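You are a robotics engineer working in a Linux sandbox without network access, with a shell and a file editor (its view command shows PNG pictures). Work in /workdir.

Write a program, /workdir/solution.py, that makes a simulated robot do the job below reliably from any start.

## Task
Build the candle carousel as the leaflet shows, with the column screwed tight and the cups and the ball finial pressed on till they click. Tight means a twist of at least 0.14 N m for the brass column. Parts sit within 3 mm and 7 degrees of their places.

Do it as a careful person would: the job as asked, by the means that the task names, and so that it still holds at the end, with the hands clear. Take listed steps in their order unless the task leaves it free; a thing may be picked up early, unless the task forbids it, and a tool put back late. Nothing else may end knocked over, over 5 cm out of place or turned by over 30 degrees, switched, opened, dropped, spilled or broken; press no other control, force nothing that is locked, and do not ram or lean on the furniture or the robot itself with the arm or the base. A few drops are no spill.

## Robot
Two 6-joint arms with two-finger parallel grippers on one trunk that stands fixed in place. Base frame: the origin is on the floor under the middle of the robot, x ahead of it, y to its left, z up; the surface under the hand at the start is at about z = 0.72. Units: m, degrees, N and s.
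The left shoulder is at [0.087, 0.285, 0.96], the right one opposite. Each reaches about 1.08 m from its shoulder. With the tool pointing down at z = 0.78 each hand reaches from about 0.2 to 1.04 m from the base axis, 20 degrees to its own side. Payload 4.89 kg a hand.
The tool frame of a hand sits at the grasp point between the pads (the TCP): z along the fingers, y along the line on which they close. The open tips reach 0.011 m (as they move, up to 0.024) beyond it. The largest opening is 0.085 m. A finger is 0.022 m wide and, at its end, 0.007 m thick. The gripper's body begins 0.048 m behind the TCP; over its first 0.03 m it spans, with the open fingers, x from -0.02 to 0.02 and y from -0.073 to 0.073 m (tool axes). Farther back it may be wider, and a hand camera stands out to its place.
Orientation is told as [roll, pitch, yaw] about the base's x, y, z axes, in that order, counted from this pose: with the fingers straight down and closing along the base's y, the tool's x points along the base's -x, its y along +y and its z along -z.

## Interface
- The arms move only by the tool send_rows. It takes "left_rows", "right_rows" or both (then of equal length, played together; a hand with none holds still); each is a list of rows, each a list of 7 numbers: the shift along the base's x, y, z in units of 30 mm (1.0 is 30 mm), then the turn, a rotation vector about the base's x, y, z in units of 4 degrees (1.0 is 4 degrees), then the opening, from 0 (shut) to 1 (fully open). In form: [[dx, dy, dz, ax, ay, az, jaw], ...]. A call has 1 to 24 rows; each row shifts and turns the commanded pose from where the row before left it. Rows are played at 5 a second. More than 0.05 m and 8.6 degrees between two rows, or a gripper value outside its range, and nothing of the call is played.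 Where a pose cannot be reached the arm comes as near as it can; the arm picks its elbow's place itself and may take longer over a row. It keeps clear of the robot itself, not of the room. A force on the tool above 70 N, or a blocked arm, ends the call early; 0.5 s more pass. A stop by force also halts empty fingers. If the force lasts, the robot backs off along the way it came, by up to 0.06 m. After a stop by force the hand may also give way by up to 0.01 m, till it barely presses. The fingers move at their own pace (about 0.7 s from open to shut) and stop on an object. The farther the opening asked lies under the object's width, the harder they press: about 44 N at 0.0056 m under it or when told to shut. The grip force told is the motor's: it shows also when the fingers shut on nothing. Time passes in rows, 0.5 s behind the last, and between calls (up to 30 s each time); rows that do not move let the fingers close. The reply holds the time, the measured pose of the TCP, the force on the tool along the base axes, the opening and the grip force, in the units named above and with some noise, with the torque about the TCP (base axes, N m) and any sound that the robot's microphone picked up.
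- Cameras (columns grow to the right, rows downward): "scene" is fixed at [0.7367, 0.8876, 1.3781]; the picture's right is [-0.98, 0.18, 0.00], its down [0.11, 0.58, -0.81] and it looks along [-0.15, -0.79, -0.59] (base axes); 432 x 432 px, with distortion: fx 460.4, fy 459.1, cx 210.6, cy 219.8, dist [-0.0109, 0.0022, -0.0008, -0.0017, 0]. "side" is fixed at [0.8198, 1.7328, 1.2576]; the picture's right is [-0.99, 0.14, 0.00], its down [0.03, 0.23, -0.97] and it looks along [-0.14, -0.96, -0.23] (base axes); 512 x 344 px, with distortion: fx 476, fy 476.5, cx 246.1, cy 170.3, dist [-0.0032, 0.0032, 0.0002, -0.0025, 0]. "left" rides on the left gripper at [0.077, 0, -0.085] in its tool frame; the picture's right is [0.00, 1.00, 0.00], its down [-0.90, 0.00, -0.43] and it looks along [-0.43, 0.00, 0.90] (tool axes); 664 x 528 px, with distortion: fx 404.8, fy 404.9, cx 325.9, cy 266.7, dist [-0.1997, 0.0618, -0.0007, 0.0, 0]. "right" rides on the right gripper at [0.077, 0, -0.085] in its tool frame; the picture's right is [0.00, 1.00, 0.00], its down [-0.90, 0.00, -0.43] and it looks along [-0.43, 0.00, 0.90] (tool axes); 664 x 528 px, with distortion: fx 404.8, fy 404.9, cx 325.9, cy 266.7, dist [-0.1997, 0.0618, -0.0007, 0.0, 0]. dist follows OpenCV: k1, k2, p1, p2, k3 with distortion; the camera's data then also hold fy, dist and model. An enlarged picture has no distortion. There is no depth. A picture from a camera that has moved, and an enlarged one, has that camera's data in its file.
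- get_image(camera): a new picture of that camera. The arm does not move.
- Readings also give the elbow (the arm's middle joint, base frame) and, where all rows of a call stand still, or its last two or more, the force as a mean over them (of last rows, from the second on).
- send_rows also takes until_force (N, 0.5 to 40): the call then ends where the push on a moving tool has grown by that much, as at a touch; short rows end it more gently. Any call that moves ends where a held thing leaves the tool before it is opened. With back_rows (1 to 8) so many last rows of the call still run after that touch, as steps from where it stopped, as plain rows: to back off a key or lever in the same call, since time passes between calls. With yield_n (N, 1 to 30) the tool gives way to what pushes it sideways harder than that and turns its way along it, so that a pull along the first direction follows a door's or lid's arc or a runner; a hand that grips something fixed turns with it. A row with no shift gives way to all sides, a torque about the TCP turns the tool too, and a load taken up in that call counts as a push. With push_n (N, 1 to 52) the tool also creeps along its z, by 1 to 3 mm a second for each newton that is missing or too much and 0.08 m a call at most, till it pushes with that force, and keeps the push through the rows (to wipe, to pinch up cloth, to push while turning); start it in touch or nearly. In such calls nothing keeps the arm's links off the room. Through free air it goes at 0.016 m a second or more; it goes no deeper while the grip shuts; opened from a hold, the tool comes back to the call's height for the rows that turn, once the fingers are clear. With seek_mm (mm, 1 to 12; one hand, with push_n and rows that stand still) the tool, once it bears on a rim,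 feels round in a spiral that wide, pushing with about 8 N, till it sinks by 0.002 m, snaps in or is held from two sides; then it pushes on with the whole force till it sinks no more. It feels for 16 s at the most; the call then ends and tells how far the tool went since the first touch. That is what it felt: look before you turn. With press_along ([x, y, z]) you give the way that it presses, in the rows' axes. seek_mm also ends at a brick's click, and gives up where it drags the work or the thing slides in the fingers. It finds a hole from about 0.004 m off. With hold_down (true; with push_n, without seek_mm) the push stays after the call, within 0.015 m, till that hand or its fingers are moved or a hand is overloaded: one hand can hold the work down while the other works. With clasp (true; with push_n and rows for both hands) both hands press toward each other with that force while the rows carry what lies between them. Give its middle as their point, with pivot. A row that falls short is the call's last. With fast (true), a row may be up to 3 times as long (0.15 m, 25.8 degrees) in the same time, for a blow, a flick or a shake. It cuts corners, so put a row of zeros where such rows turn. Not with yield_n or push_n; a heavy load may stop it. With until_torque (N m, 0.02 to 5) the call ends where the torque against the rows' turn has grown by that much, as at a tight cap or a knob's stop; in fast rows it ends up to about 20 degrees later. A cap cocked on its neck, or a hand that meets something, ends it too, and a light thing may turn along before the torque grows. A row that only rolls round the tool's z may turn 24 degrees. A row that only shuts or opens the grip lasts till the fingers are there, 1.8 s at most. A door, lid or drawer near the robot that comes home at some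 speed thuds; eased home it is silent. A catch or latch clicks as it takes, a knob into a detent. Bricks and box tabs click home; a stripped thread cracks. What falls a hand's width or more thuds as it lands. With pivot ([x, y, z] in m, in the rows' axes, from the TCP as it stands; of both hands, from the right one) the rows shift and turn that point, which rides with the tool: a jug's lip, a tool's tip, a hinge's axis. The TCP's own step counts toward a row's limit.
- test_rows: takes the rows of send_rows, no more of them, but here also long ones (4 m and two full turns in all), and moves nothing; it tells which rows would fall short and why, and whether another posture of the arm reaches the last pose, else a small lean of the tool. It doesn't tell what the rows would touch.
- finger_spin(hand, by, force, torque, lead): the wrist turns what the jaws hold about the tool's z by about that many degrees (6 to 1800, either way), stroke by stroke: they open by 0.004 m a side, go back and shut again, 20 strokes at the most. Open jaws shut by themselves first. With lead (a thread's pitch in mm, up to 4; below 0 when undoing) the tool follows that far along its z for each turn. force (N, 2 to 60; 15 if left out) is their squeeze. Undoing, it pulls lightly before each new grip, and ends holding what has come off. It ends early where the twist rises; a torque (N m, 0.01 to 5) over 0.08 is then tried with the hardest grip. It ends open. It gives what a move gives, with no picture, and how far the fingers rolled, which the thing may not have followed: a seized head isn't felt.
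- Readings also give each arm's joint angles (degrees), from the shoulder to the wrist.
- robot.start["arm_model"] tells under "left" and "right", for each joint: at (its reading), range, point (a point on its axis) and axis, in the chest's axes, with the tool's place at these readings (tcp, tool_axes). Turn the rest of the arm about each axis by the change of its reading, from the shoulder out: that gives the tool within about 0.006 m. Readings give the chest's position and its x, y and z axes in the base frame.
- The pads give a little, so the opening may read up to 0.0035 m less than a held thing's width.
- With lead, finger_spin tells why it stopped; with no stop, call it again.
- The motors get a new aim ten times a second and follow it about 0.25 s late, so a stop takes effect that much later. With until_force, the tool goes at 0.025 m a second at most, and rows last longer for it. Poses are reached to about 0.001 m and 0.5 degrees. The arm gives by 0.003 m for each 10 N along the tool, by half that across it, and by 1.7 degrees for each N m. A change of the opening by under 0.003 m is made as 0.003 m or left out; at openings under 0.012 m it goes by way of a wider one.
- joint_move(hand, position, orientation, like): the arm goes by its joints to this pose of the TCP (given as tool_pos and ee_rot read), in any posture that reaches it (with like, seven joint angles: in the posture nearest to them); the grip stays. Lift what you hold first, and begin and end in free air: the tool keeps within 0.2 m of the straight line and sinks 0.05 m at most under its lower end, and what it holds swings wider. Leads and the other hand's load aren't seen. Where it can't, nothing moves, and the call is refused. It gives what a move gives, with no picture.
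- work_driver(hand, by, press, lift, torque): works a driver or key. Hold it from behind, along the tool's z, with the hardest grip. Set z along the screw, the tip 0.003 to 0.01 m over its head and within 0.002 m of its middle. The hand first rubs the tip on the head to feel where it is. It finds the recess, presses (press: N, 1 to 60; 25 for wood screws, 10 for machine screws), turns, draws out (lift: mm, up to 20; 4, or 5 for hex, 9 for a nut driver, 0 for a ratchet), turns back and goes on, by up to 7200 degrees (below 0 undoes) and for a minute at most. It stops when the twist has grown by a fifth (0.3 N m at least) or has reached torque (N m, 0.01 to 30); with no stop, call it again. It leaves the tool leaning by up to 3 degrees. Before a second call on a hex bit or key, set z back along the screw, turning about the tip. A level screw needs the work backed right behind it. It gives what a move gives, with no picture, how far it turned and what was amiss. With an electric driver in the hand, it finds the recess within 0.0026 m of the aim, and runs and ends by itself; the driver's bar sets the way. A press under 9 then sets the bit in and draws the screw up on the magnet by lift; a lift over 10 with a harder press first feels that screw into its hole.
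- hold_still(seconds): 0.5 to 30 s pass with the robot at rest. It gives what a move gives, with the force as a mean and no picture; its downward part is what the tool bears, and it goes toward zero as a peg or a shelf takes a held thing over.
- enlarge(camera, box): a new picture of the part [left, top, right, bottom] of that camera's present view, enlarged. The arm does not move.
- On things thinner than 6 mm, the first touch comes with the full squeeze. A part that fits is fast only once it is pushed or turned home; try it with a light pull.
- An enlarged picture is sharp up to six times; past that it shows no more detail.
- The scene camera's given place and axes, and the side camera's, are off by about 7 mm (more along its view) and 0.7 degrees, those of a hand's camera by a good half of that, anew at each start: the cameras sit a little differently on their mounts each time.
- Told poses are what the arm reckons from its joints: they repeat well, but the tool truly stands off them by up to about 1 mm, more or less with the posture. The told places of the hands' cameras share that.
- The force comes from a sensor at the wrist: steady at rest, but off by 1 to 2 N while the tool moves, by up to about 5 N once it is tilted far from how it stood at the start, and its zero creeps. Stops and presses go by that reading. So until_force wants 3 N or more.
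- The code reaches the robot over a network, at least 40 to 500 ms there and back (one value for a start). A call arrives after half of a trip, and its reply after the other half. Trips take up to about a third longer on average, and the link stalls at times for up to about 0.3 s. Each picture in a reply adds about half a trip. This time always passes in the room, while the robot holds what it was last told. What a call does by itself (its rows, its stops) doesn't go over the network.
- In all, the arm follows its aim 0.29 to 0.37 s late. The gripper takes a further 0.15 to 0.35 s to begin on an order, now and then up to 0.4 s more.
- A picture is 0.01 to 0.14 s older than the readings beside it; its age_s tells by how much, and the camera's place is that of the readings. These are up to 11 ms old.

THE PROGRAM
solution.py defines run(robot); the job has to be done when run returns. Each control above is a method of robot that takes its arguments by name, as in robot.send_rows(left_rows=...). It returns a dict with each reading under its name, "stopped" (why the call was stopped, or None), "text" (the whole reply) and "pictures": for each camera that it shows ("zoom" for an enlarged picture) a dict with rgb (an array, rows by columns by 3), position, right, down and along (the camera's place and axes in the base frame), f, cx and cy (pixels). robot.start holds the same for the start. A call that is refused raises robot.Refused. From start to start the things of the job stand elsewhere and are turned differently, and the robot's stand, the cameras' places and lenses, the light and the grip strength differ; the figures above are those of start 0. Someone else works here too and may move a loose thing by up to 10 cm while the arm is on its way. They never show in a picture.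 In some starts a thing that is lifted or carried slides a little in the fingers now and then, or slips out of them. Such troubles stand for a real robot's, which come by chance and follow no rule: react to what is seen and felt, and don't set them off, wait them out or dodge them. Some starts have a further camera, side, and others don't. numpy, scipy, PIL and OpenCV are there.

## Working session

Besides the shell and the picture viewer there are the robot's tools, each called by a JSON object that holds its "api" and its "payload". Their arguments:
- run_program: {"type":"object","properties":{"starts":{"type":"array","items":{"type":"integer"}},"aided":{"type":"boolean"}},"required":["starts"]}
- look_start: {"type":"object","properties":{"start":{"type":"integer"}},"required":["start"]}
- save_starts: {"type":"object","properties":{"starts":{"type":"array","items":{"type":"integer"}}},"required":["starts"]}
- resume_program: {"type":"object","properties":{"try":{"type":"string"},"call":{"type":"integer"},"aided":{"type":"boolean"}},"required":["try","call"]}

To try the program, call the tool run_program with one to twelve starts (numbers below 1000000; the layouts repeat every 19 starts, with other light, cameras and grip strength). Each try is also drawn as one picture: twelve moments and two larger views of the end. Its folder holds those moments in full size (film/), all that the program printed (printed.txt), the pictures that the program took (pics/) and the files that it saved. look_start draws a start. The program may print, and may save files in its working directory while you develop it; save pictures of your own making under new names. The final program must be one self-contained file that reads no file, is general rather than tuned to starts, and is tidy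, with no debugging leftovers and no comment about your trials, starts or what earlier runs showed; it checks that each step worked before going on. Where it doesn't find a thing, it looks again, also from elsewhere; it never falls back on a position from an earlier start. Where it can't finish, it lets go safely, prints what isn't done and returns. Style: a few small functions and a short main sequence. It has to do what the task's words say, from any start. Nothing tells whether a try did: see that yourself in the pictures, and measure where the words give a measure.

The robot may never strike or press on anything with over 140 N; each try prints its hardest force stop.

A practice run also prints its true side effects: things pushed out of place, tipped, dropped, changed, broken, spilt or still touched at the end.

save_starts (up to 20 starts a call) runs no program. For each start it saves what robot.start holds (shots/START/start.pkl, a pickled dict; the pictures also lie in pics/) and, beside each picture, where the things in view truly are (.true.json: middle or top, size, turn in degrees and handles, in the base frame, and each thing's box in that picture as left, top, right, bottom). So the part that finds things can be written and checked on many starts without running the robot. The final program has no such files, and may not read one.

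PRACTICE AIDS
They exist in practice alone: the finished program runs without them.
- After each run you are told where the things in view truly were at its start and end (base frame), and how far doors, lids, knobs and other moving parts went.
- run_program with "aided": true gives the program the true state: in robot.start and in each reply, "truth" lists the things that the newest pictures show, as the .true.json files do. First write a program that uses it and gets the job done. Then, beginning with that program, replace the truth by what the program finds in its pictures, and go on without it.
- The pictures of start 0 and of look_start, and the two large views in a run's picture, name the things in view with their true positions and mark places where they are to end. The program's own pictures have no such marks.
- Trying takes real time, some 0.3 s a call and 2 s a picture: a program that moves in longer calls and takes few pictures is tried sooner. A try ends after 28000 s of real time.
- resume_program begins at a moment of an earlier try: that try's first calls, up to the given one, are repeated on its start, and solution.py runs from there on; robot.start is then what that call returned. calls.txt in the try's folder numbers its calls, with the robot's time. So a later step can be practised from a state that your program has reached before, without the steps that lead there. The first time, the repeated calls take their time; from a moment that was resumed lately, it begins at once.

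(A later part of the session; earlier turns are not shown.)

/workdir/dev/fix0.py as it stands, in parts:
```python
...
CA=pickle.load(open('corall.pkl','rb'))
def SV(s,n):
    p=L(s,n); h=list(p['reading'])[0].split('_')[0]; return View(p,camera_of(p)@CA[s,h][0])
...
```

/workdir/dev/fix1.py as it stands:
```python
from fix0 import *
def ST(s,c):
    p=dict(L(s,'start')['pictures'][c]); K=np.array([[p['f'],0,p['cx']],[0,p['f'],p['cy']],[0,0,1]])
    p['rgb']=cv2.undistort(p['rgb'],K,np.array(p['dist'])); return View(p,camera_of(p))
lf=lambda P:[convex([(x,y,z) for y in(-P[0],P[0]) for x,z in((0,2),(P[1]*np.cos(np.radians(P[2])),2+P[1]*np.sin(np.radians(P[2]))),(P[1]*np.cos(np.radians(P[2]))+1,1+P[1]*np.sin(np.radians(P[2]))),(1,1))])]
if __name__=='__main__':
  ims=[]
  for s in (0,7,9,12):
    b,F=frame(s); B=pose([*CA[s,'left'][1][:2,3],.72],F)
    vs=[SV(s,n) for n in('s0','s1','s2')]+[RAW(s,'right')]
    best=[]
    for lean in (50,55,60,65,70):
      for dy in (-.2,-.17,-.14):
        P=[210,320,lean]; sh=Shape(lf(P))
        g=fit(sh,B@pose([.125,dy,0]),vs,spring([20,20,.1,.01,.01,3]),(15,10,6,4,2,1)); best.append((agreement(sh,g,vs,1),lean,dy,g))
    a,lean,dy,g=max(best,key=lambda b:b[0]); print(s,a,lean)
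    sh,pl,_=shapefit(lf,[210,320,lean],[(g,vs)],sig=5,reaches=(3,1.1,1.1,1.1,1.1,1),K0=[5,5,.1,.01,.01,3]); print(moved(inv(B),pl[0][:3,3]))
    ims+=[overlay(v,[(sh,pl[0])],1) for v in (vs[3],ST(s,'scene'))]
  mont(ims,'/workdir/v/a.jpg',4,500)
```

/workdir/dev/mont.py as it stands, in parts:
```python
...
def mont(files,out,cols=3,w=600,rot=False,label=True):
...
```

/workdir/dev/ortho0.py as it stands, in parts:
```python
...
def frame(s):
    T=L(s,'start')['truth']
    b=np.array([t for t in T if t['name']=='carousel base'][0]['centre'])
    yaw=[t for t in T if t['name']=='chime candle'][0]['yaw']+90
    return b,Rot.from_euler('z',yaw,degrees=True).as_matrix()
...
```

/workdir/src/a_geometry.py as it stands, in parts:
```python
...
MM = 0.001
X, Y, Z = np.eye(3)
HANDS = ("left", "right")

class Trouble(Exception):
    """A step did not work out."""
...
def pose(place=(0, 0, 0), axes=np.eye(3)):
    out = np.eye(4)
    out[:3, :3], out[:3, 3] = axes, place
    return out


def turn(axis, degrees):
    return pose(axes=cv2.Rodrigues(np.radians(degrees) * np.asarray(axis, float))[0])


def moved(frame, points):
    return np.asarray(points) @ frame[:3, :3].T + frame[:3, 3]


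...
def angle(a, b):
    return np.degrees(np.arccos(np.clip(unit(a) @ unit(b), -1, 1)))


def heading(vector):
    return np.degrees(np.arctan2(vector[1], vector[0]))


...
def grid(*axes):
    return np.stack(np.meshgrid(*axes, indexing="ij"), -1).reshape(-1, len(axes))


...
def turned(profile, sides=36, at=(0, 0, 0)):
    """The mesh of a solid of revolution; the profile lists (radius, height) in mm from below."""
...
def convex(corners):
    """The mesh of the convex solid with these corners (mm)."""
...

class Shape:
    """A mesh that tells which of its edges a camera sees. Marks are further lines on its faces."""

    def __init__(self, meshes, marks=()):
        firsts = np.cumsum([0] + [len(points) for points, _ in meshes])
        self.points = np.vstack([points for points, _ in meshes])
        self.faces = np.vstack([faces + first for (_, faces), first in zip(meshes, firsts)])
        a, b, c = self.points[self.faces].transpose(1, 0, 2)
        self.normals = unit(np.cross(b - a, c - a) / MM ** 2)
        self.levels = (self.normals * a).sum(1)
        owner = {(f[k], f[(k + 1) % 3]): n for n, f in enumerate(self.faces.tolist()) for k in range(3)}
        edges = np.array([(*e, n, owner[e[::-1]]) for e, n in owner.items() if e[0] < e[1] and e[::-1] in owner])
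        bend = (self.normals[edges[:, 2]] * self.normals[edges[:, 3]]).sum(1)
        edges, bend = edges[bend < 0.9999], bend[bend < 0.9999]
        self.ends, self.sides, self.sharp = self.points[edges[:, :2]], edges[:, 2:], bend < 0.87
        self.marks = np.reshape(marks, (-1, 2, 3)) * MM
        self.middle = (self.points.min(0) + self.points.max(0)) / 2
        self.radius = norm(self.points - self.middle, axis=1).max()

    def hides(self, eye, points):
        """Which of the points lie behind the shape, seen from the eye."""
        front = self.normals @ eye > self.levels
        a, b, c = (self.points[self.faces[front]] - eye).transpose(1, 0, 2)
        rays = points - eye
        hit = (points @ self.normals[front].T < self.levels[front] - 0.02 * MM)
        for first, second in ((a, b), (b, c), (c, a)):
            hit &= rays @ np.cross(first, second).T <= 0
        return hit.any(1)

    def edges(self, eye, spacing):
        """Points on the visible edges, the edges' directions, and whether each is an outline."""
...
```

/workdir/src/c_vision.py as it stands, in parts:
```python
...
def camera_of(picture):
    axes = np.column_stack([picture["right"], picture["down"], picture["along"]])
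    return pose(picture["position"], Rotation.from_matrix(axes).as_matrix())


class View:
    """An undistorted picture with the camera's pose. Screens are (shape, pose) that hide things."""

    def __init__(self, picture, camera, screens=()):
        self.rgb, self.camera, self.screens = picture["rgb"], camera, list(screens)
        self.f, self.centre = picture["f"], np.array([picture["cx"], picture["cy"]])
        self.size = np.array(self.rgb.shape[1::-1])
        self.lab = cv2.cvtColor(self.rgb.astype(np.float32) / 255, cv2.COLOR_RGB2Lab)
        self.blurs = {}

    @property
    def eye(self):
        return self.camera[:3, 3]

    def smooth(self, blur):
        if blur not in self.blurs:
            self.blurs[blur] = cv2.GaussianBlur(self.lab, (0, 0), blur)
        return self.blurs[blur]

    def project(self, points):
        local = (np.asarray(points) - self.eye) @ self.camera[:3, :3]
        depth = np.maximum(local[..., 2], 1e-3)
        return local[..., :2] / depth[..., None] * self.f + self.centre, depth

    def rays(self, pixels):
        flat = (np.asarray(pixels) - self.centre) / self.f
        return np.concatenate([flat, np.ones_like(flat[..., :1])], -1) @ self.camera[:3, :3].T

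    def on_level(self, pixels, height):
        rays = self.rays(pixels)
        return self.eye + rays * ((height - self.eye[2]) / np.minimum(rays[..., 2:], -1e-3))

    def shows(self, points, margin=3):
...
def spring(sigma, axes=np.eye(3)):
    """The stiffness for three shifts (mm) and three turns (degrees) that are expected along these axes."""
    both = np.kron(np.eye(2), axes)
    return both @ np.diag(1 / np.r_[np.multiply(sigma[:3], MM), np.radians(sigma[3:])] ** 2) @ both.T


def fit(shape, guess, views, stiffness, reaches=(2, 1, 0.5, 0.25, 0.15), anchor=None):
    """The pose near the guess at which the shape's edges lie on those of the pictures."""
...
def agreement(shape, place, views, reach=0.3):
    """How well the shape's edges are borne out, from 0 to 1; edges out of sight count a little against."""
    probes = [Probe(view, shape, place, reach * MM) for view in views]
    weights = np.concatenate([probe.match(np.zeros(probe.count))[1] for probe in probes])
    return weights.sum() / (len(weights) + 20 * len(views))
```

View /workdir/v/a.jpg

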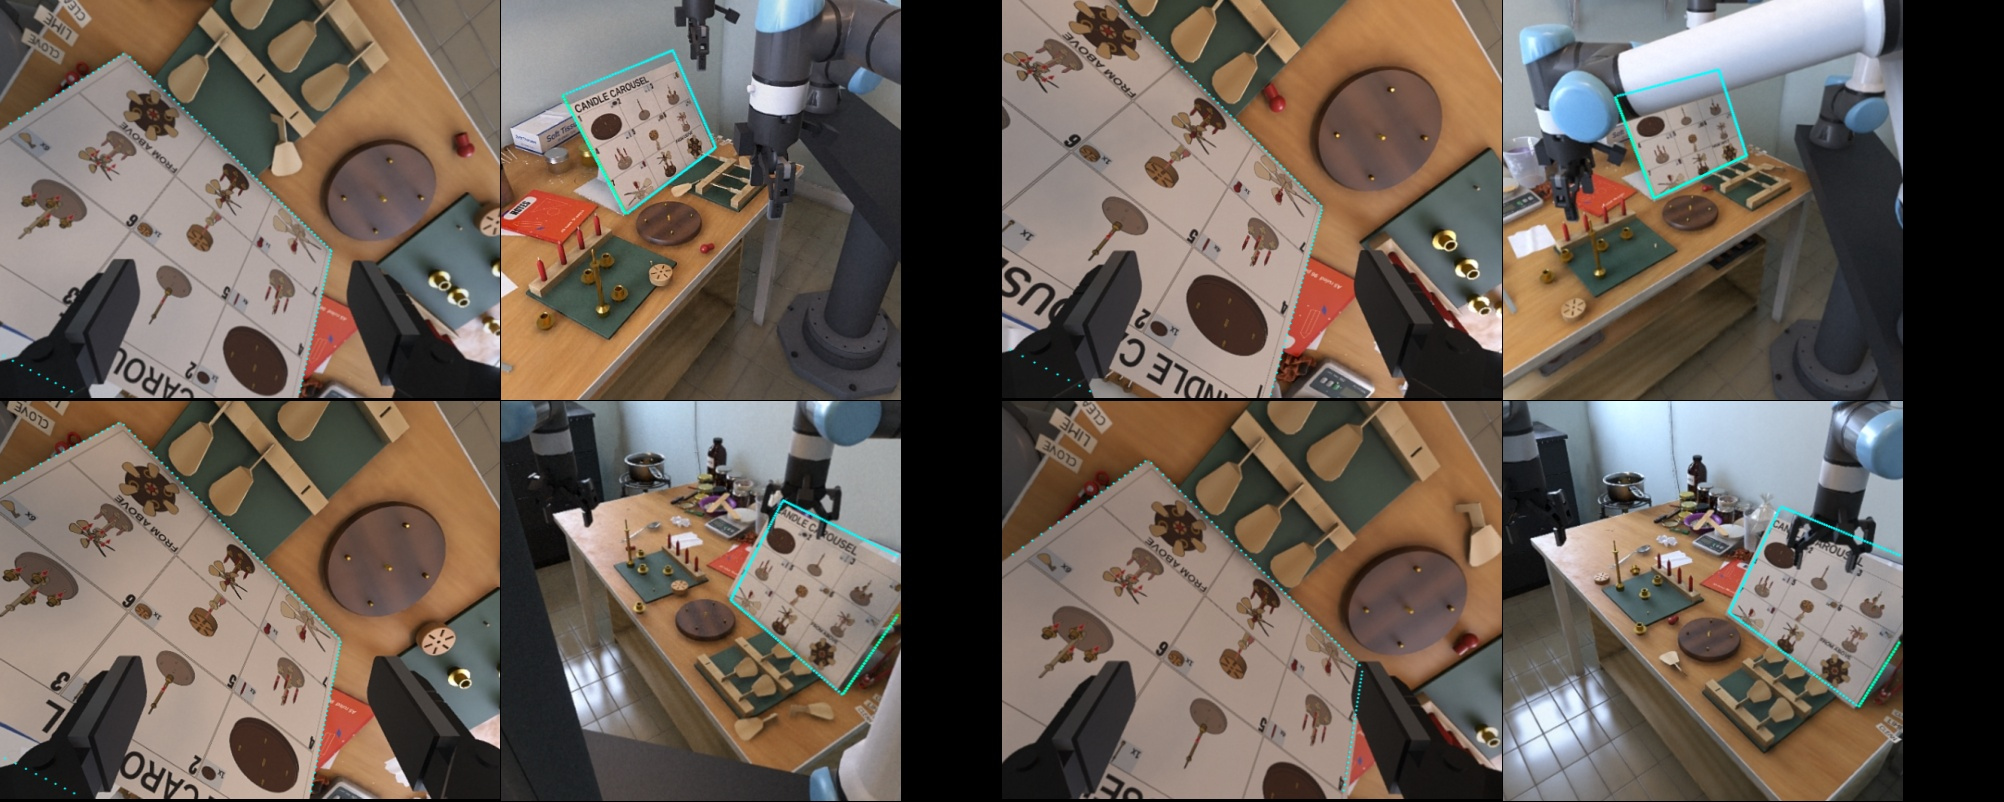

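```bash
cd /workdir
python - <<'E'
import re
p='/workdir/src/a_geometry.py'; s=open(p).read()
s=s.replace('''def moved(frame, points):''','''def shift(x=0, y=0, z=0):
    """The pose of a shift given in millimetres."""
    return pose(np.array([x, y, z]) * MM)


def moved(frame, points):''')
s=s.replace('''class Shape:
''','''def block(x, y, z):
    return convex(grid(x, y, z))


def loop(corners):
    """The lines that join these corners all round."""
    return list(zip(corners, np.roll(corners, -1, axis=0)))


class Shape:
''')
s=s.replace('''        self.middle = (self.points.min(0) + self.points.max(0)) / 2
        self.radius = norm(self.points - self.middle, axis=1).max()
''','''        self.middle = (self.points.min(0) + self.points.max(0)) / 2
        self.radius = norm(self.points - self.middle, axis=1).max()

    def surface(self, spacing):
        """Points all over the shape, about so far apart, by preference on its edges."""
        count = int(2 * self.radius / spacing) + 2
        shares = grid(*[np.linspace(0, 1, count)] * 2)
        shares = np.column_stack([shares, 1 - shares.sum(1)])[shares.sum(1) <= 1]
        on_edges = np.linspace(self.ends[self.sharp, 0], self.ends[self.sharp, 1], 2 * count)
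        points = np.vstack([self.points, *on_edges, *(shares @ self.points[self.faces])])
        return points[np.unique(np.round(points / spacing) @ (1, 1e3, 1e6), return_index=True)[1]]
''')
open(p,'w').write(s)
E
cat > src/b_parts.py <<'E'


# ---------------------------------------------------------------- the things on the bench

class Kind:
    """A sort of thing: its shape and colour, the poses in which it rests, and after how many degrees
    about its axis it looks the same (0 if it is round). The spot is a point that shows its colour."""

    def __init__(self, name, shape, colour, repeat=0, rests=((0, 0),), spot=None):
        self.name, self.shape, self.colour, self.repeat = name, shape, colour, repeat
        self.spot = shape.middle if spot is None else np.array(spot) * MM
        self.cloud = shape.surface(np.clip(shape.radius / 25, 3 * MM, 12 * MM))
        self.rests = []
        for pitch, roll in rests:
            rest = turn(Y, pitch) @ turn(X, roll)
            self.rests.append(pose([*-moved(rest, self.spot)[:2], -moved(rest, shape.points)[:, 2].min()]) @ rest)


class Thing:
    """A thing and where it is. Its host is the thing that it has been fitted to."""

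    def __init__(self, kind, place, host=None):
        self.kind, self.place, self.host = kind, place, host

    @property
    def middle(self):
        return moved(self.place, self.kind.shape.middle)

    @property
    def tilt(self):
        return angle(self.place[:3, 2], Z)


def vane_shape():
    pitch = turn(X, 30)

    def rib(x, half_width):
        return list(moved(pitch, grid([x], [-half_width, half_width], [-0.93, 0.93])) + (0, 0, 6.67))

    blade = rib(42, 12) + rib(80, 23.1) + rib(88.2, 21) + rib(93.2, 14.8) + rib(95.1, 5.5)
    return Shape([block((0, 12), (-1, 1), (-12.6, 0)), block((0, 36), (-1, 1), (0, 12.7)),
                  convex(list(grid([36], (-1, 1), (0, 12.7))) + rib(42, 12)), convex(blade)])


def hub_shape():
    slot = [(9.5, -1.5, 18), (22, -1.5, 18), (22, 1.5, 18), (9.5, 1.5, 18)]
    marks = [line for k in range(6) for line in loop(moved(turn(Z, 60 * k), slot))]
    return Shape([turned([(2.75, 18), (2.75, 0), (23.8, 0), (25, 1.2), (25, 16.8), (23.8, 18), (2.75, 18)], 48)],
                 marks)


def base_shape():
    pegs = [turned([(2.9, 20), (2.9, 27.9), (1.8, 29), (0, 29)], 16, (*peg, 0)) for peg in PEGS]
    return Shape([turned([(0, 0), (82, 0), (82, 15), (78, 20), (0, 20)], 72),
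                  turned([(3, 20), (3, 33), (2, 34), (0, 34)], 16), *pegs])


def finial_shape():
    ball = [(11 * np.cos(a), 24 + 11 * np.sin(a)) for a in np.radians(np.arange(-47, 90, 12))]
    return Shape([turned([(0, 10), (2.5, 10), (2.5, 0), (7.5, 0), *ball, (0, 35)])])


PEGS = grid((-40, 40), (-40, 40))
BASE = Kind("base", base_shape(), "any", 90)
COLUMN = Kind("column", Shape([turned([
    (0, 0), (13, 0), (13, 16.2), (5, 23.8), (5, 126.5), (9, 131.8), (9, 135), (2.5, 135), (2.5, 165), (0.9, 168),
    (0, 168)])]), "brass", rests=((0, 0), (91.7, 0)), spot=(0, 0, 18))
CUP = Kind("cup", Shape([turned([
    (0, 0), (11, 0), (11, 13), (17, 13), (17, 14.5), (9.2, 14.5), (9.2, 30), (7.7, 30), (6.3, 28.7), (6.3, 15),
    (0, 15)])]), "brass", rests=((0, 0), (65, 0), (116.5, 0), (180, 0)))
CANDLE = Kind("candle", Shape([turned([(0, 0), (6, 0), (6, 62), (1.5, 72), (1.1, 72), (1.1, 78), (0, 78)], 24)]),
              "red", rests=((90, 0), (0, 0)))
HUB = Kind("hub", hub_shape(), "wood", 60, rests=((0, 0), (180, 0), (90, 0)), spot=(0, 0, 18))
VANE = Kind("vane", vane_shape(), "wood", 360, rests=((10.9, -32.5), (-3, 150)), spot=(68, 0, 6.7))
FINIAL = Kind("finial", finial_shape(), "red", rests=((81.7, 0), (0, 0)), spot=(0, 0, 24))
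KIT = {COLUMN: 1, CUP: 4, CANDLE: 4, HUB: 1, VANE: 6, FINIAL: 1}

VANE_TRAY = Kind("vane tray", Shape([block((0, 230), (-96, 96), (0, 8)), block((4, 24), (-93, 93), (8, 32)),
                                     block((118, 138), (-93, 93), (8, 32))]), "any", 360)
PARTS_TRAY = Kind("parts tray", Shape([block((0, 216), (-118, 118), (0, 8)), block((184, 210), (-112, 112), (8, 30)),
                                       block((42, 46), (-88, -84), (8, 22))]), "any", 360)
LEAFLET = Kind("leaflet", Shape([convex([(x, y, z) for y in (-211, 211) for x, z in ((0, 1), (155, 270), (155, 0))])]),
               "any", 360, spot=(0, 0, 0))
RACKS = {VANE_TRAY: (VANE, [shift(x, y, 32) @ turn(Y, 2.8) for x, y in grid((8, 122), (-62, 0, 62))]),
         PARTS_TRAY: (CANDLE, [shift(197, y, 12) for y in (-84, -28, 28, 84)])}
E
cat >> src/c_vision.py <<'E'


# ---------------------------------------------------------------- searching pictures for a shape

def coloured(rgb, colour):
    """The mask of the pixels that may have this colour."""
    red, green, blue = np.log(cv2.GaussianBlur(rgb, (0, 0), 1) + 8.0).transpose(2, 0, 1)
    warm, yellow = red - green, green - blue
    return {"red": (warm > 0.7) & (yellow < 0.4), "brass": (yellow > 0.55) & (yellow - warm > 0.4) & (warm > -0.1),
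            "wood": (warm > 0) & (warm < 0.6) & (yellow < 0.7), "green": (warm < -0.04) & (yellow > -0.03),
            "any": np.ones(warm.shape, bool)}[colour]


def edge_maps(view, shrink, known):
    """For twelve directions, how near each pixel is to an edge that the known things don't explain."""
    lab = cv2.resize(view.smooth(round(0.6 / shrink, 1)), None, fx=shrink, fy=shrink, interpolation=cv2.INTER_AREA)
    down, right = np.gradient(lab, axis=(0, 1))
    maps = np.stack([norm(right * np.cos(a) + down * np.sin(a), axis=2) for a in np.arange(12) * np.pi / 12])
    top = maps.max(0) + 1e-6
    maps = (maps / top) ** 12 * top ** 2 / (top ** 2 + 1.5 ** 2)
    unexplained = np.ones(top.shape, np.uint8)
    for thing in known:
        corners = view.project(moved(thing.place, thing.kind.shape.points))[0] * shrink
        for face in np.clip(corners, -1e4, 1e4)[thing.kind.shape.faces].astype(np.int32):
            cv2.fillConvexPoly(unexplained, face, 0)
    maps *= cv2.erode(unexplained, np.ones((3, 3)))
    maps = [cv2.blur(cv2.dilate(one, np.ones((3, 3))), (3, 3)) for one in maps.astype(np.float32)]
    return np.pad(maps, ((0, 0), (1, 1), (1, 1)), constant_values=0.15)


def guesses(kind, rest, view, ground, known):
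    """Poses (with a score) in which a thing resting so would explain edges of the picture.

    ground(points) gives the height on which it would rest there, or nan where it can't be."""
    shape = kind.shape
    slack = np.clip(shape.radius / 35, 1.3 * MM, 4 * MM)
    spot = moved(rest, kind.spot)
    distance = (view.eye[2] - TABLE - spot[2]) / max(-view.rays(view.size / 2)[2], 0.3)
    shrink = min(1.0, 1.3 * distance / (view.f * slack))
    maps = edge_maps(view, shrink, known)
    mask = cv2.dilate(coloured(view.rgb, kind.colour).astype(np.uint8), np.ones((5, 5)))
    cells = grid(np.arange(1, maps.shape[2] - 3, 2), np.arange(1, maps.shape[1] - 3, 2))
    pixels = (cells + 0.5) / shrink - 0.5
    heights = ground(view.on_level(pixels, TABLE + spot[2]))
    keep = np.isfinite(heights) & (mask[pixels[:, 1].astype(int), pixels[:, 0].astype(int)] > 0)
    cells, spots = cells[keep], view.on_level(pixels[keep], heights[keep, None] + spot[2])
    tile = np.clip(4 * slack * distance / np.ptp(moved(rest, shape.points)[:, 2]), 10 * MM, 100 * MM)
    tiles = np.floor(spots[:, :2] / tile) @ (1, 1000)
    span = (kind.repeat or 1) if abs(rest[2, 2]) > 0.99 else 360
    for members in (np.flatnonzero(tiles == number) for number in np.unique(tiles)):
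        centre, scored = spots[members].mean(0), []
        for yaw in np.arange(0, span, np.clip(np.degrees(4 * slack / shape.radius), 6, 15)):
            place = pose(centre - spot) @ turn(Z, yaw) @ rest
            points, along, _ = shape.edges(moved(inv(place), view.eye), shape.radius / 8)
            at = view.project(moved(place, points))[0]
            tangent = view.project(moved(place, points + 0.1 * MM * along))[0] - at
            bins = np.round(np.arctan2(tangent[:, 0], -tangent[:, 1]) * 12 / np.pi).astype(int) % 12
            at = cells[members, None] + 1 + np.round((at - view.project(centre)[0]) * shrink).astype(int)
            scores = maps[bins, at[..., 1].clip(0, maps.shape[1] - 1), at[..., 0].clip(0, maps.shape[2] - 1)].mean(1)
            scored.append((scores.max(), pose(spots[members[scores.argmax()]] - centre) @ place))
        yield from sorted(scored, key=lambda guess: -guess[0])[:2]


def views_of(point, views):
    return [view for view in views if np.all(np.abs(view.project(point)[0] / view.size - 0.5) < 0.5)]


def search(kind, rest, views, ground, known, tries=8):
    """The best fitting poses (with their agreement) of a thing that rests in about this way."""
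    found = sorted((guess for view in views for guess in guesses(kind, rest, view, ground, known)),
                   key=lambda guess: -guess[0])
    loose = (6, 6, 4, 10, 10, 10) if kind in KIT else (15, 15, 1, 0.01, 0.01, 5)
    reaches = (3, 2, 1, 0.5) if kind.shape.radius < 0.1 else (8, 5, 3, 2, 1)
    tried, fitted = [], []
    for score, place in found:
        if len(tried) == tries or score < 0.5 * found[0][0]:
            break
        if any(np.abs(moved(place, kind.shape.points[::5]) - moved(other, kind.shape.points[::5])).max() < 6 * MM
               for other in tried):
            continue
        tried.append(place)
        seen = views_of(moved(place, kind.spot), views)
        place = fit(kind.shape, place, seen, spring(loose), reaches)
        fitted.append((agreement(kind.shape, place, seen), place))
    return sorted(fitted, key=lambda result: -result[0])
E
sed -i 's/^HANDS = ("left", "right")/HANDS = ("left", "right")\nTABLE = 0.72/' src/a_geometry.py
cat > dev/ts0.py <<'E'
from fix1 import *
import time
def bench(s):
    vs=[SV(s,n) for n in('s0','s1','s2','s3')]; B=CA[s,'left'][1]; things=[Thing(BASE,B)]; log=[]
    near=lambda p:np.where(norm(p[:,:2]-B[:2,3],axis=1)<.36,TABLE,np.nan)
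    for k in (VANE_TRAY,PARTS_TRAY,LEAFLET):
        t=time.time(); r=search(k,k.rests[0],vs,near,[]); things.append(Thing(k,r[0][1]))
        log.append('%s %s %.1fs'%(k.name,np.round([x[0] for x in r[:4]],2),time.time()-t))
    return vs,things,log
if __name__=='__main__':
  for s in map(int,sys.argv[1:]):
    vs,things,log=bench(s); b,F=frame(s)
    print(s,log,[np.r_[moved(inv(pose(b,F)),t.place[:3,3])[:2]*1e3,heading(t.place[:3,0])].round() for t in things[1:]])
E
cd dev && time python ts0.py 0 1 3 7 16
```

```text
0 ['vane tray [0.3  0.29 0.22 0.22] 3.3s', 'parts tray [0.35 0.35 0.35 0.35] 2.9s', 'leaflet [0.44 0.38 0.37 0.34] 17.1s'] [array([   5., -247.,  135.]), array([-90., 222., -41.]), array([ 105., -140.,  135.])]
1 ['vane tray [0.31 0.3  0.29 0.29] 2.8s', 'parts tray [0.37 0.36 0.26 0.23] 2.5s', 'leaflet [0.51 0.51 0.39 0.37] 14.2s'] [array([ 135., -225.,  135.]), array([  -4., -321.,   45.]), array([ 111., -111.,  135.])]
3 ['vane tray [0.42 0.42 0.42 0.25] 3.0s', 'parts tray [0.41 0.41 0.27 0.27] 2.7s', 'leaflet [0.39 0.39 0.38 0.38] 14.5s'] [array([-112., -235.,  -45.]), array([-106.,  255.,  -45.]), array([105., 136.,  45.])]
7 ['vane tray [0.3  0.3  0.29 0.29] 3.5s', 'parts tray [0.5  0.5  0.35 0.28] 3.0s', 'leaflet [0.35 0.34 0.29 0.25] 15.8s'] [array([ 146., -243.,  135.]), array([-101.,  247.,  -45.]), array([ 121., -129.,  135.])]
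16 ['vane tray [0.33 0.33 0.29 0.29] 2.5s', 'parts tray [0.54 0.54 0.36 0.36] 2.2s', 'leaflet [0.44 0.44 0.44 0.33] 11.8s'] [array([-119., -226.,   -0.]), array([-112.,  266.,    0.]), array([ 113., -111., -180.])]
real	1m42.890s
user	1m39.745s
sys	0m0.324s
```

```bash
cd /workdir && python - <<'E'
p='/workdir/src/c_vision.py'; s=open(p).read()
s=s.replace('''            "any": np.ones(warm.shape, bool)}[colour]
''','''            "pale": (warm > -0.04) & (yellow < 0.22), "any": np.ones(warm.shape, bool)}[colour]


def match_plan(kind, views, centre, reach, yaws):
    """The pose (with a score up to 1) at which a large thing's plan best covers its colour on the table."""
    cell = 4 * MM
    steps = np.arange(-reach - 0.26, reach + 0.26, cell)
    points = grid(steps, steps, [0]) + (*centre[:2], TABLE + 4 * MM)
    votes, seen = np.zeros(len(points)), np.zeros(len(points))
    for view in views:
        shown = view.shows(points)
        column, row = view.project(points[shown])[0].astype(int).T
        votes[shown] += coloured(view.rgb, kind.colour)[row, column]
        seen += shown
    cover = np.minimum(1.5 * votes / np.maximum(seen, 1), 1).reshape(len(steps), -1).astype(np.float32)
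    offsets = grid(*[np.arange(-65, 66) * cell] * 2, [0])
    best = -1, None
    for yaw in yaws:
        x, y, _ = moved(turn(Z, -yaw), offsets).T / MM
        plan = np.zeros(len(offsets), np.float32)
        for value, (x0, x1), (y0, y1) in PLANS[kind]:
            plan[(x0 < x) & (x < x1) & (y0 < y) & (y < y1)] = value
        scores = cv2.matchTemplate(cover, plan.reshape(131, 131), cv2.TM_CCORR) / plan.clip(0).sum()
        if scores.max() > best[0]:
            spot = steps[np.add(np.unravel_index(scores.argmax(), scores.shape), 65)]
            best = scores.max(), pose([*(centre[:2] + spot), TABLE]) @ turn(Z, yaw)
    return best
''')
s=s.replace('''    loose = (6, 6, 4, 10, 10, 10) if kind in KIT else (15, 15, 1, 0.01, 0.01, 5)
    reaches = (3, 2, 1, 0.5) if kind.shape.radius < 0.1 else (8, 5, 3, 2, 1)
''','''    loose = (6, 6, 4, 10, 10, 10) if kind in KIT else (15, 15, 2, 0.01, 0.01, 8)
''').replace("spring(loose), reaches)","spring(loose), (3, 2, 1, 0.5))")
s=s.replace('''class View:
    """An undistorted picture with the camera's pose. Screens are (shape, pose) that hide things."""

    def __init__(self, picture, camera, screens=()):
        self.rgb, self.camera, self.screens = picture["rgb"], camera, list(screens)
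        self.f, self.centre = picture["f"], np.array([picture["cx"], picture["cy"]])
''','''def lens_of(picture):
    matrix = [[picture["f"], 0, picture["cx"]], [0, picture.get("fy", picture["f"]), picture["cy"]], [0, 0, 1]]
    return np.array(matrix), np.array(picture.get("dist", np.zeros(5)), float)


class View:
    """An undistorted picture with the camera's pose. Screens are (shape, pose) that hide things."""

    def __init__(self, picture, camera, screens=()):
        self.rgb, self.camera, self.screens = cv2.undistort(picture["rgb"], *lens_of(picture)), camera, list(screens)
        self.f, self.centre = picture["f"], np.array([picture["cx"], picture["cy"]])
''')
open(p,'w').write(s)
p='/workdir/src/b_parts.py'; s=open(p).read()
i=s.index('VANE_TRAY = Kind')
s=s[:i]+'''VANE_TRAY = Kind("vane tray", Shape([
    block((-115, 115), (-96, 96), (0, 8)), block((-111, -91), (-93, 93), (8, 32)), block((3, 23), (-93, 93), (8, 32))]),
    "green")
PARTS_TRAY = Kind("parts tray", Shape([
    block((-108, 108), (-118, 118), (0, 8)), block((76, 102), (-112, 112), (8, 30)),
    block((-66, -62), (-88, -84), (8, 22))]), "green")
LEAFLET = Kind("leaflet", Shape([convex([(x, y, z) for x, z in ((0, 1), (155, 270), (155, 0)) for y in (-211, 211)])]),
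               "pale")
RACKS = {VANE_TRAY: (VANE, [shift(x, y, 32) @ turn(Y, 2.8) for x, y in grid((-107, 7), (-62, 0, 62))]),
         PARTS_TRAY: (CANDLE, [shift(89, y, 12) for y in (-84, -28, 28, 84)])}

# Seen from above: rectangles (mm) that have a thing's colour (1) or lack it (below 0), later ones on top.
PLANS = {VANE_TRAY: [(-1, (-145, 145), (-126, 126)), (1, (-115, 115), (-96, 96)),
                     (-2, (-111, -91), (-93, 93)), (-2, (3, 23), (-93, 93))],
         PARTS_TRAY: [(-1, (-138, 138), (-148, 148)), (1, (-108, 108), (-118, 118)), (-1, (80, 102), (-112, 112))],
         LEAFLET: [(-1, (-25, 30), (-245, 245)), (1, (0, 30), (-211, 211))]}
'''
open(p,'w').write(s)
E
cat > dev/ts0.py <<'E'
from fix1 import *
import time
def rel(s,p):
    b,F=frame(s); return np.r_[moved(inv(pose(b,F)),p[:3,3])[:2]*1e3,heading(p[:3,0])].round().astype(int).tolist()
def bench(s):
    P=L(s,'start')['pictures']; st=[View(P[c],camera_of(P[c])) for c in ('scene','left','right')]; log=[]; t=time.time()
    vs=[SV(s,n) for n in('s0','s1','s2','s3')]; B=CA[s,'left'][1]; things=[Thing(BASE,B)]
    for k in (VANE_TRAY,PARTS_TRAY):
        sc,p=match_plan(k,st,np.array([.65,0]),.5,range(0,360,6)); log+=['%.2f'%sc,rel(s,p)]
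        sc,p=match_plan(k,vs,p[:3,3],.06,heading(p[:3,0])+np.arange(-12,13,2))
        p=fit(k.shape,p,vs,spring([10,10,.5,.01,.01,3]),(5,3,2,1)); log+=['%.2f %.2f'%(sc,agreement(k.shape,p,vs,1)),rel(s,p),'|']; things.append(Thing(k,p))
    k=LEAFLET; sc,p=match_plan(k,vs,moved(things[1].place,[.12,0,0]),.12,heading(things[1].place[:3,0])+np.arange(-12,13,2))
    p=fit(k.shape,p,vs,spring([10,10,.5,.01,.01,3]),(8,5,3,2,1)); log+=['%.2f %.2f'%(sc,agreement(k.shape,p,vs,1)),rel(s,p)]; things.append(Thing(k,p))
    return vs,things,log+['%.0fs'%(time.time()-t)]
if __name__=='__main__':
  for s in map(int,sys.argv[1:]):
    vs,things,log=bench(s); print(s,*log)
    pickle.dump([(t.kind.name,t.place) for t in things],open(f'/tmp/bench{s}.pkl','wb'))
E
cd dev && time python ts0.py $(seq 0 18)
```

```text
0 0.61 [-13, -234, -48] 0.65 0.44 [-21, -244, -45] | 0.69 [16, 224, -42] 0.79 0.44 [18, 220, -41] | 0.88 0.43 [101, -184, -45] 1s
1 0.53 [-25, 308, -132] 0.56 0.10 [-24, 289, -138] | 0.66 [-36, 279, 138] 0.79 0.26 [-34, 264, 135] | 0.30 0.05 [-64, 80, -141] 0s
2 0.53 [-12, 223, 48] 0.55 0.20 [-8, 230, 46] | 0.79 [-23, 257, 132] 0.85 0.31 [-27, 256, 136] | 0.12 0.06 [-59, 350, 45] 0s
3 0.66 [36, -235, 138] 0.63 0.39 [28, -236, 135] | 0.69 [-35, 254, 138] 0.80 0.30 [-26, 255, 135] | 0.77 0.47 [-152, -260, 135] 1s
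4 0.56 [43, -257, 132] 0.68 0.45 [49, -260, 135] | 0.72 [18, 233, -42] 0.81 0.53 [24, 231, -45] | 0.79 0.42 [-134, -160, 135] 1s
5 0.57 [42, -257, 138] 0.57 0.38 [32, -254, 135] | 0.77 [-20, 235, 132] 0.80 0.27 [-17, 239, 136] | 0.66 0.49 [-148, -231, 135] 0s
6 0.57 [48, -252, 138] 0.44 0.40 [36, -220, 135] | 0.76 [11, 260, -48] 0.82 0.42 [15, 276, -45] | 0.73 0.46 [-147, -269, 135] 1s
7 0.49 [-20, 215, 48] 0.48 0.20 [-5, 221, 45] | 0.78 [-31, 249, 132] 0.78 0.39 [-26, 248, 135] | 0.18 0.05 [-35, 473, 56] 0s
8 0.64 [23, -234, 132] 0.53 0.34 [33, -240, 135] | 0.75 [20, 238, -42] 0.81 0.47 [32, 240, -42] | 0.68 0.46 [-147, -211, 135] 1s
9 0.54 [28, -202, 138] 0.67 0.37 [28, -216, 136] | 0.70 [-29, 279, 138] 0.80 0.36 [-26, 272, 135] | 0.81 0.35 [-153, -115, 135] 0s
10 0.57 [17, -223, 132] 0.21 0.36 [12, -224, 136] | 0.75 [-42, 266, 132] 0.83 0.33 [-40, 267, 135] | 0.81 0.46 [-171, -247, 136] 0s
11 0.62 [-13, -250, -48] 0.68 0.44 [-3, -259, -45] | 0.71 [-18, 236, -42] 0.79 0.48 [-5, 234, -44] | 0.86 0.52 [113, -189, -45] 0s
12 0.50 [-30, 247, 48] 0.55 0.22 [-19, 244, 46] | 0.75 [-16, 267, -48] 0.84 0.46 [-13, 270, -44] | 0.11 0.08 [-186, 362, 46] 1s
13 0.52 [25, -216, 132] 0.52 0.38 [24, -220, 135] | 0.78 [-35, 274, 132] 0.82 0.31 [-35, 268, 135] | 0.69 0.46 [-153, -200, 135] 0s
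14 0.50 [9, 296, -132] 0.53 0.17 [5, 292, -133] | 0.73 [23, 265, -48] 0.82 0.40 [18, 265, -43] | 0.31 0.06 [-39, 92, -145] 1s
15 0.52 [-29, 234, 42] 0.55 0.17 [-9, 230, 46] | 0.69 [-6, 262, -42] 0.80 0.39 [3, 256, -45] | 0.18 0.07 [-72, 453, 59] 1s
16 0.50 [-21, 295, -90] 0.47 0.18 [-25, 292, -90] | 0.82 [-9, 267, 0] 0.80 0.51 [-4, 266, 0] | 0.12 0.05 [-44, 99, -100] 0s
17 0.49 [25, -231, 132] 0.62 0.37 [26, -233, 135] | 0.64 [-20, 256, -42] 0.84 0.48 [-2, 257, -45] | 0.60 0.46 [-155, -268, 135] 1s
18 0.60 [47, -234, 132] 0.57 0.38 [37, -236, 135] | 0.77 [41, 248, -42] 0.78 0.50 [34, 252, -43] | 0.68 0.32 [-140, -128, 135] 0s
real	0m11.395s
user	0m14.276s
sys	0m0.620s
```

```bash
cd /workdir && python - <<'E'
p='/workdir/src/c_vision.py'; s=open(p).read()
i=s.index('def match_plan'); j=s.index('def edge_maps')
s=s[:i]+'''def match_plan(kind, views, yaws, allowed):
    """The pose (with a score up to 1) at which a large thing's plan best covers its colour on the table."""
    cell = 4 * MM
    xs, ys = np.arange(-0.1, 1.45, cell), np.arange(-1, 1, cell)
    points = grid(xs, ys, [TABLE + 4 * MM])
    votes, seen = np.zeros(len(points)), np.zeros(len(points))
    for view in views:
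        shown = view.shows(points)
        column, row = view.project(points[shown])[0].astype(int).T
        votes[shown] += coloured(view.rgb, kind.colour)[row, column]
        seen += shown
    cover = np.minimum(1.5 * votes / np.maximum(seen, 1), 1).reshape(len(xs), -1).astype(np.float32)
    offsets = grid(*[np.arange(-65, 66) * cell] * 2, [0])
    usable, best = allowed(points), (-1, np.eye(4))
    for yaw in yaws:
        x, y, _ = moved(turn(Z, -yaw), offsets).T / MM
        plan = np.zeros(len(offsets), np.float32)
        for value, (x0, x1), (y0, y1) in PLANS[kind]:
            plan[(x0 < x) & (x < x1) & (y0 < y) & (y < y1)] = value
        scores = cv2.filter2D(cover, -1, plan.reshape(131, 131) / plan.clip(0).sum()).ravel() * usable
        if scores.max() > best[0]:
            best = scores.max(), pose([*points[scores.argmax(), :2], TABLE]) @ turn(Z, yaw)
    return best


def find_trays(views, yaws):
    """The two trays, and the frame between them whose x leads away from the robot, across the bench."""
    score, parts = match_plan(PARTS_TRAY, views, yaws, lambda points: True)
    other, vanes = match_plan(VANE_TRAY, views, yaws,
                              lambda points: np.abs(norm(points - parts[:3, 3], axis=1) - 0.55) < 0.25)
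    if min(score, other) < 0.2:
        raise Trouble("the two green trays are not in sight")
    middle, across = (parts + vanes)[:3, 3] / 2, np.cross((parts - vanes)[:3, 3], Z)
    frame = pose(middle) @ turn(Z, heading(across * np.sign(across @ middle)))
    return [Thing(PARTS_TRAY, parts), Thing(VANE_TRAY, vanes)], frame


'''+s[j:]
open(p,'w').write(s)
p='/workdir/dev/ts0.py'; s=open(p).read()
i=s.index('    for k in (VANE'); j=s.index('    return vs')
s=s[:i]+'''    tr,fr=find_trays(st,range(0,360,10)); log+=[rel(s,fr)]
    tr,fr=find_trays(vs,heading(fr[:3,0])+np.arange(-16,17,2))
    back=lambda p:(np.abs(moved(inv(fr),p)[:,:2]-(.2,0))<(.15,.4)).all(1)
    sc,p=match_plan(LEAFLET,vs,heading(fr[:3,0])+np.arange(-16,17,2),back); log+=['%.2f'%sc]
    for x in tr+[Thing(LEAFLET,p)]:
        x.place=fit(x.kind.shape,x.place,vs,spring([10,10,.5,.01,.01,3]),(8,5,3,2,1)); log+=['| %.2f'%agreement(x.kind.shape,x.place,vs,1),rel(s,x.place)]; things.append(x)
'''+s[j:]
open(p,'w').write(s)
E
cd dev && time python ts0.py $(seq 0 18)
```

```text
0 [3, -7, -44] 0.85 | 0.44 [18, 220, -41] | 0.45 [-21, -244, -45] | 0.43 [101, -184, -45] 1s
1 [-6, 37, -38] 0.87 | 0.39 [-2, 264, -45] | 0.46 [-6, -225, -45] | 0.50 [111, -155, -45] 1s
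2 [2, 25, -39] 0.83 | 0.40 [2, 257, -44] | 0.41 [1, -237, -46] | 0.39 [117, -166, -45] 1s
3 [1, 9, -36] 0.76 | 0.44 [2, 255, -45] | 0.46 [3, -235, -45] | 0.47 [117, -164, -45] 1s
4 [18, -16, -39] 0.86 | 0.53 [24, 231, -45] | 0.49 [23, -260, -45] | 0.50 [139, -189, -45] 1s
5 [11, -11, -37] 0.83 | 0.41 [4, 240, -45] | 0.50 [6, -254, -45] | 0.49 [124, -185, -45] 1s
6 [30, 7, -41] 0.80 | 0.42 [15, 276, -45] | 0.47 [9, -220, -45] | 0.42 [125, -148, -45] 1s
7 [-13, 13, -40] 0.85 | 0.57 [7, 248, -45] | 0.46 [4, -243, -45] | 0.49 [121, -173, -45] 1s
8 [58, -445, -34] 0.73 | 0.47 [32, 240, -42] | 0.46 [8, -239, -45] | 0.47 [127, -173, -45] 1s
9 [12, 37, -42] 0.86 | 0.55 [6, 272, -45] | 0.47 [3, -216, -44] | 0.45 [120, -145, -45] 1s
10 [1, 18, -41] 0.79 | 0.46 [-9, 267, -45] | 0.47 [-15, -224, -44] | 0.46 [101, -152, -45] 2s
11 [-17, -6, -44] 0.84 | 0.48 [-5, 234, -44] | 0.44 [-3, -259, -45] | 0.52 [113, -189, -45] 1s
12 [-25, 21, -41] 0.78 | 0.46 [-8, 270, -44] | 0.51 [-7, -223, -45] | 0.48 [109, -152, -45] 1s
13 [-6, 30, -39] 0.79 | 0.47 [-2, 268, -45] | 0.44 [0, -220, -45] | 0.46 [116, -148, -45] 1s
14 [23, 28, -45] 0.64 | 0.40 [18, 265, -43] | 0.45 [19, -231, -46] | 0.33 [136, -161, -45] 1s
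15 [-6, 19, -45] 0.88 | 0.39 [3, 256, -45] | 0.44 [0, -235, -45] | 0.43 [116, -163, -45] 1s
16 [-9, 25, 0] 0.73 | 0.51 [-4, 266, 0] | 0.46 [-4, -226, 0] | 0.43 [113, -154, 0] 1s
17 [6, 10, -40] 0.66 | 0.48 [-2, 257, -45] | 0.48 [2, -233, -45] | 0.48 [118, -163, -45] 1s
18 [41, 10, -42] 0.79 | 0.49 [34, 252, -43] | 0.52 [12, -235, -45] | 0.47 [131, -168, -45] 1s
real	0m25.441s
user	0m36.261s
sys	0m0.540s
```

```bash
cd /workdir/dev && cat > t.py <<'E'
from ts0 import *
for s in range(19):
    P=L(s,'start')['pictures']; st=[View(P[c],camera_of(P[c])) for c in ('scene','left','right')]
    a,p=match_plan(PARTS_TRAY,st,range(0,360,10),lambda p:True); b,q=match_plan(VANE_TRAY,st,range(0,360,10),lambda x: np.abs(norm(x - p[:3, 3], axis=1) - 0.55) < 0.25)
    print(s,'%.2f %.2f'%(a,b),rel(s,p)[:2],rel(s,q)[:2],end='  ')
    if s==8: mont([v.rgb[...,::-1] for v in st]+[np.dstack([coloured(v.rgb,'green')*255]*3).astype('u1') for v in st],'/workdir/v/a.jpg',3,400)
E
python t.py
```

```text
0 0.69 0.60 [20, 222] [-14, -235]  1 0.65 0.44 [-37, 278] [25, -203]  2 0.78 0.52 [-25, 261] [29, -211]  3 0.68 0.63 [-36, 252] [37, -234]  4 0.72 0.54 [-9, 228] [45, -261]  5 0.75 0.55 [-21, 233] [44, -256]  6 0.74 0.56 [10, 264] [49, -250]  7 0.76 0.48 [-33, 247] [7, -222]  8 0.75 0.60 [92, -657] [24, -233]  9 0.69 0.52 [-2, 284] [26, -209]  10 0.73 0.55 [-16, 264] [18, -228]  11 0.71 0.63 [-20, 235] [-14, -246]  12 0.74 0.46 [-43, 268] [-6, -227]  13 0.77 0.51 [-33, 275] [21, -214]  14 0.72 0.47 [22, 264] [25, -209]  15 0.68 0.49 [-8, 261] [-5, -223]  16 0.82 0.49 [-11, 267] [-7, -217]  17 0.64 0.48 [-16, 255] [27, -235]  18 0.75 0.57 [37, 249] [46, -229]  
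```

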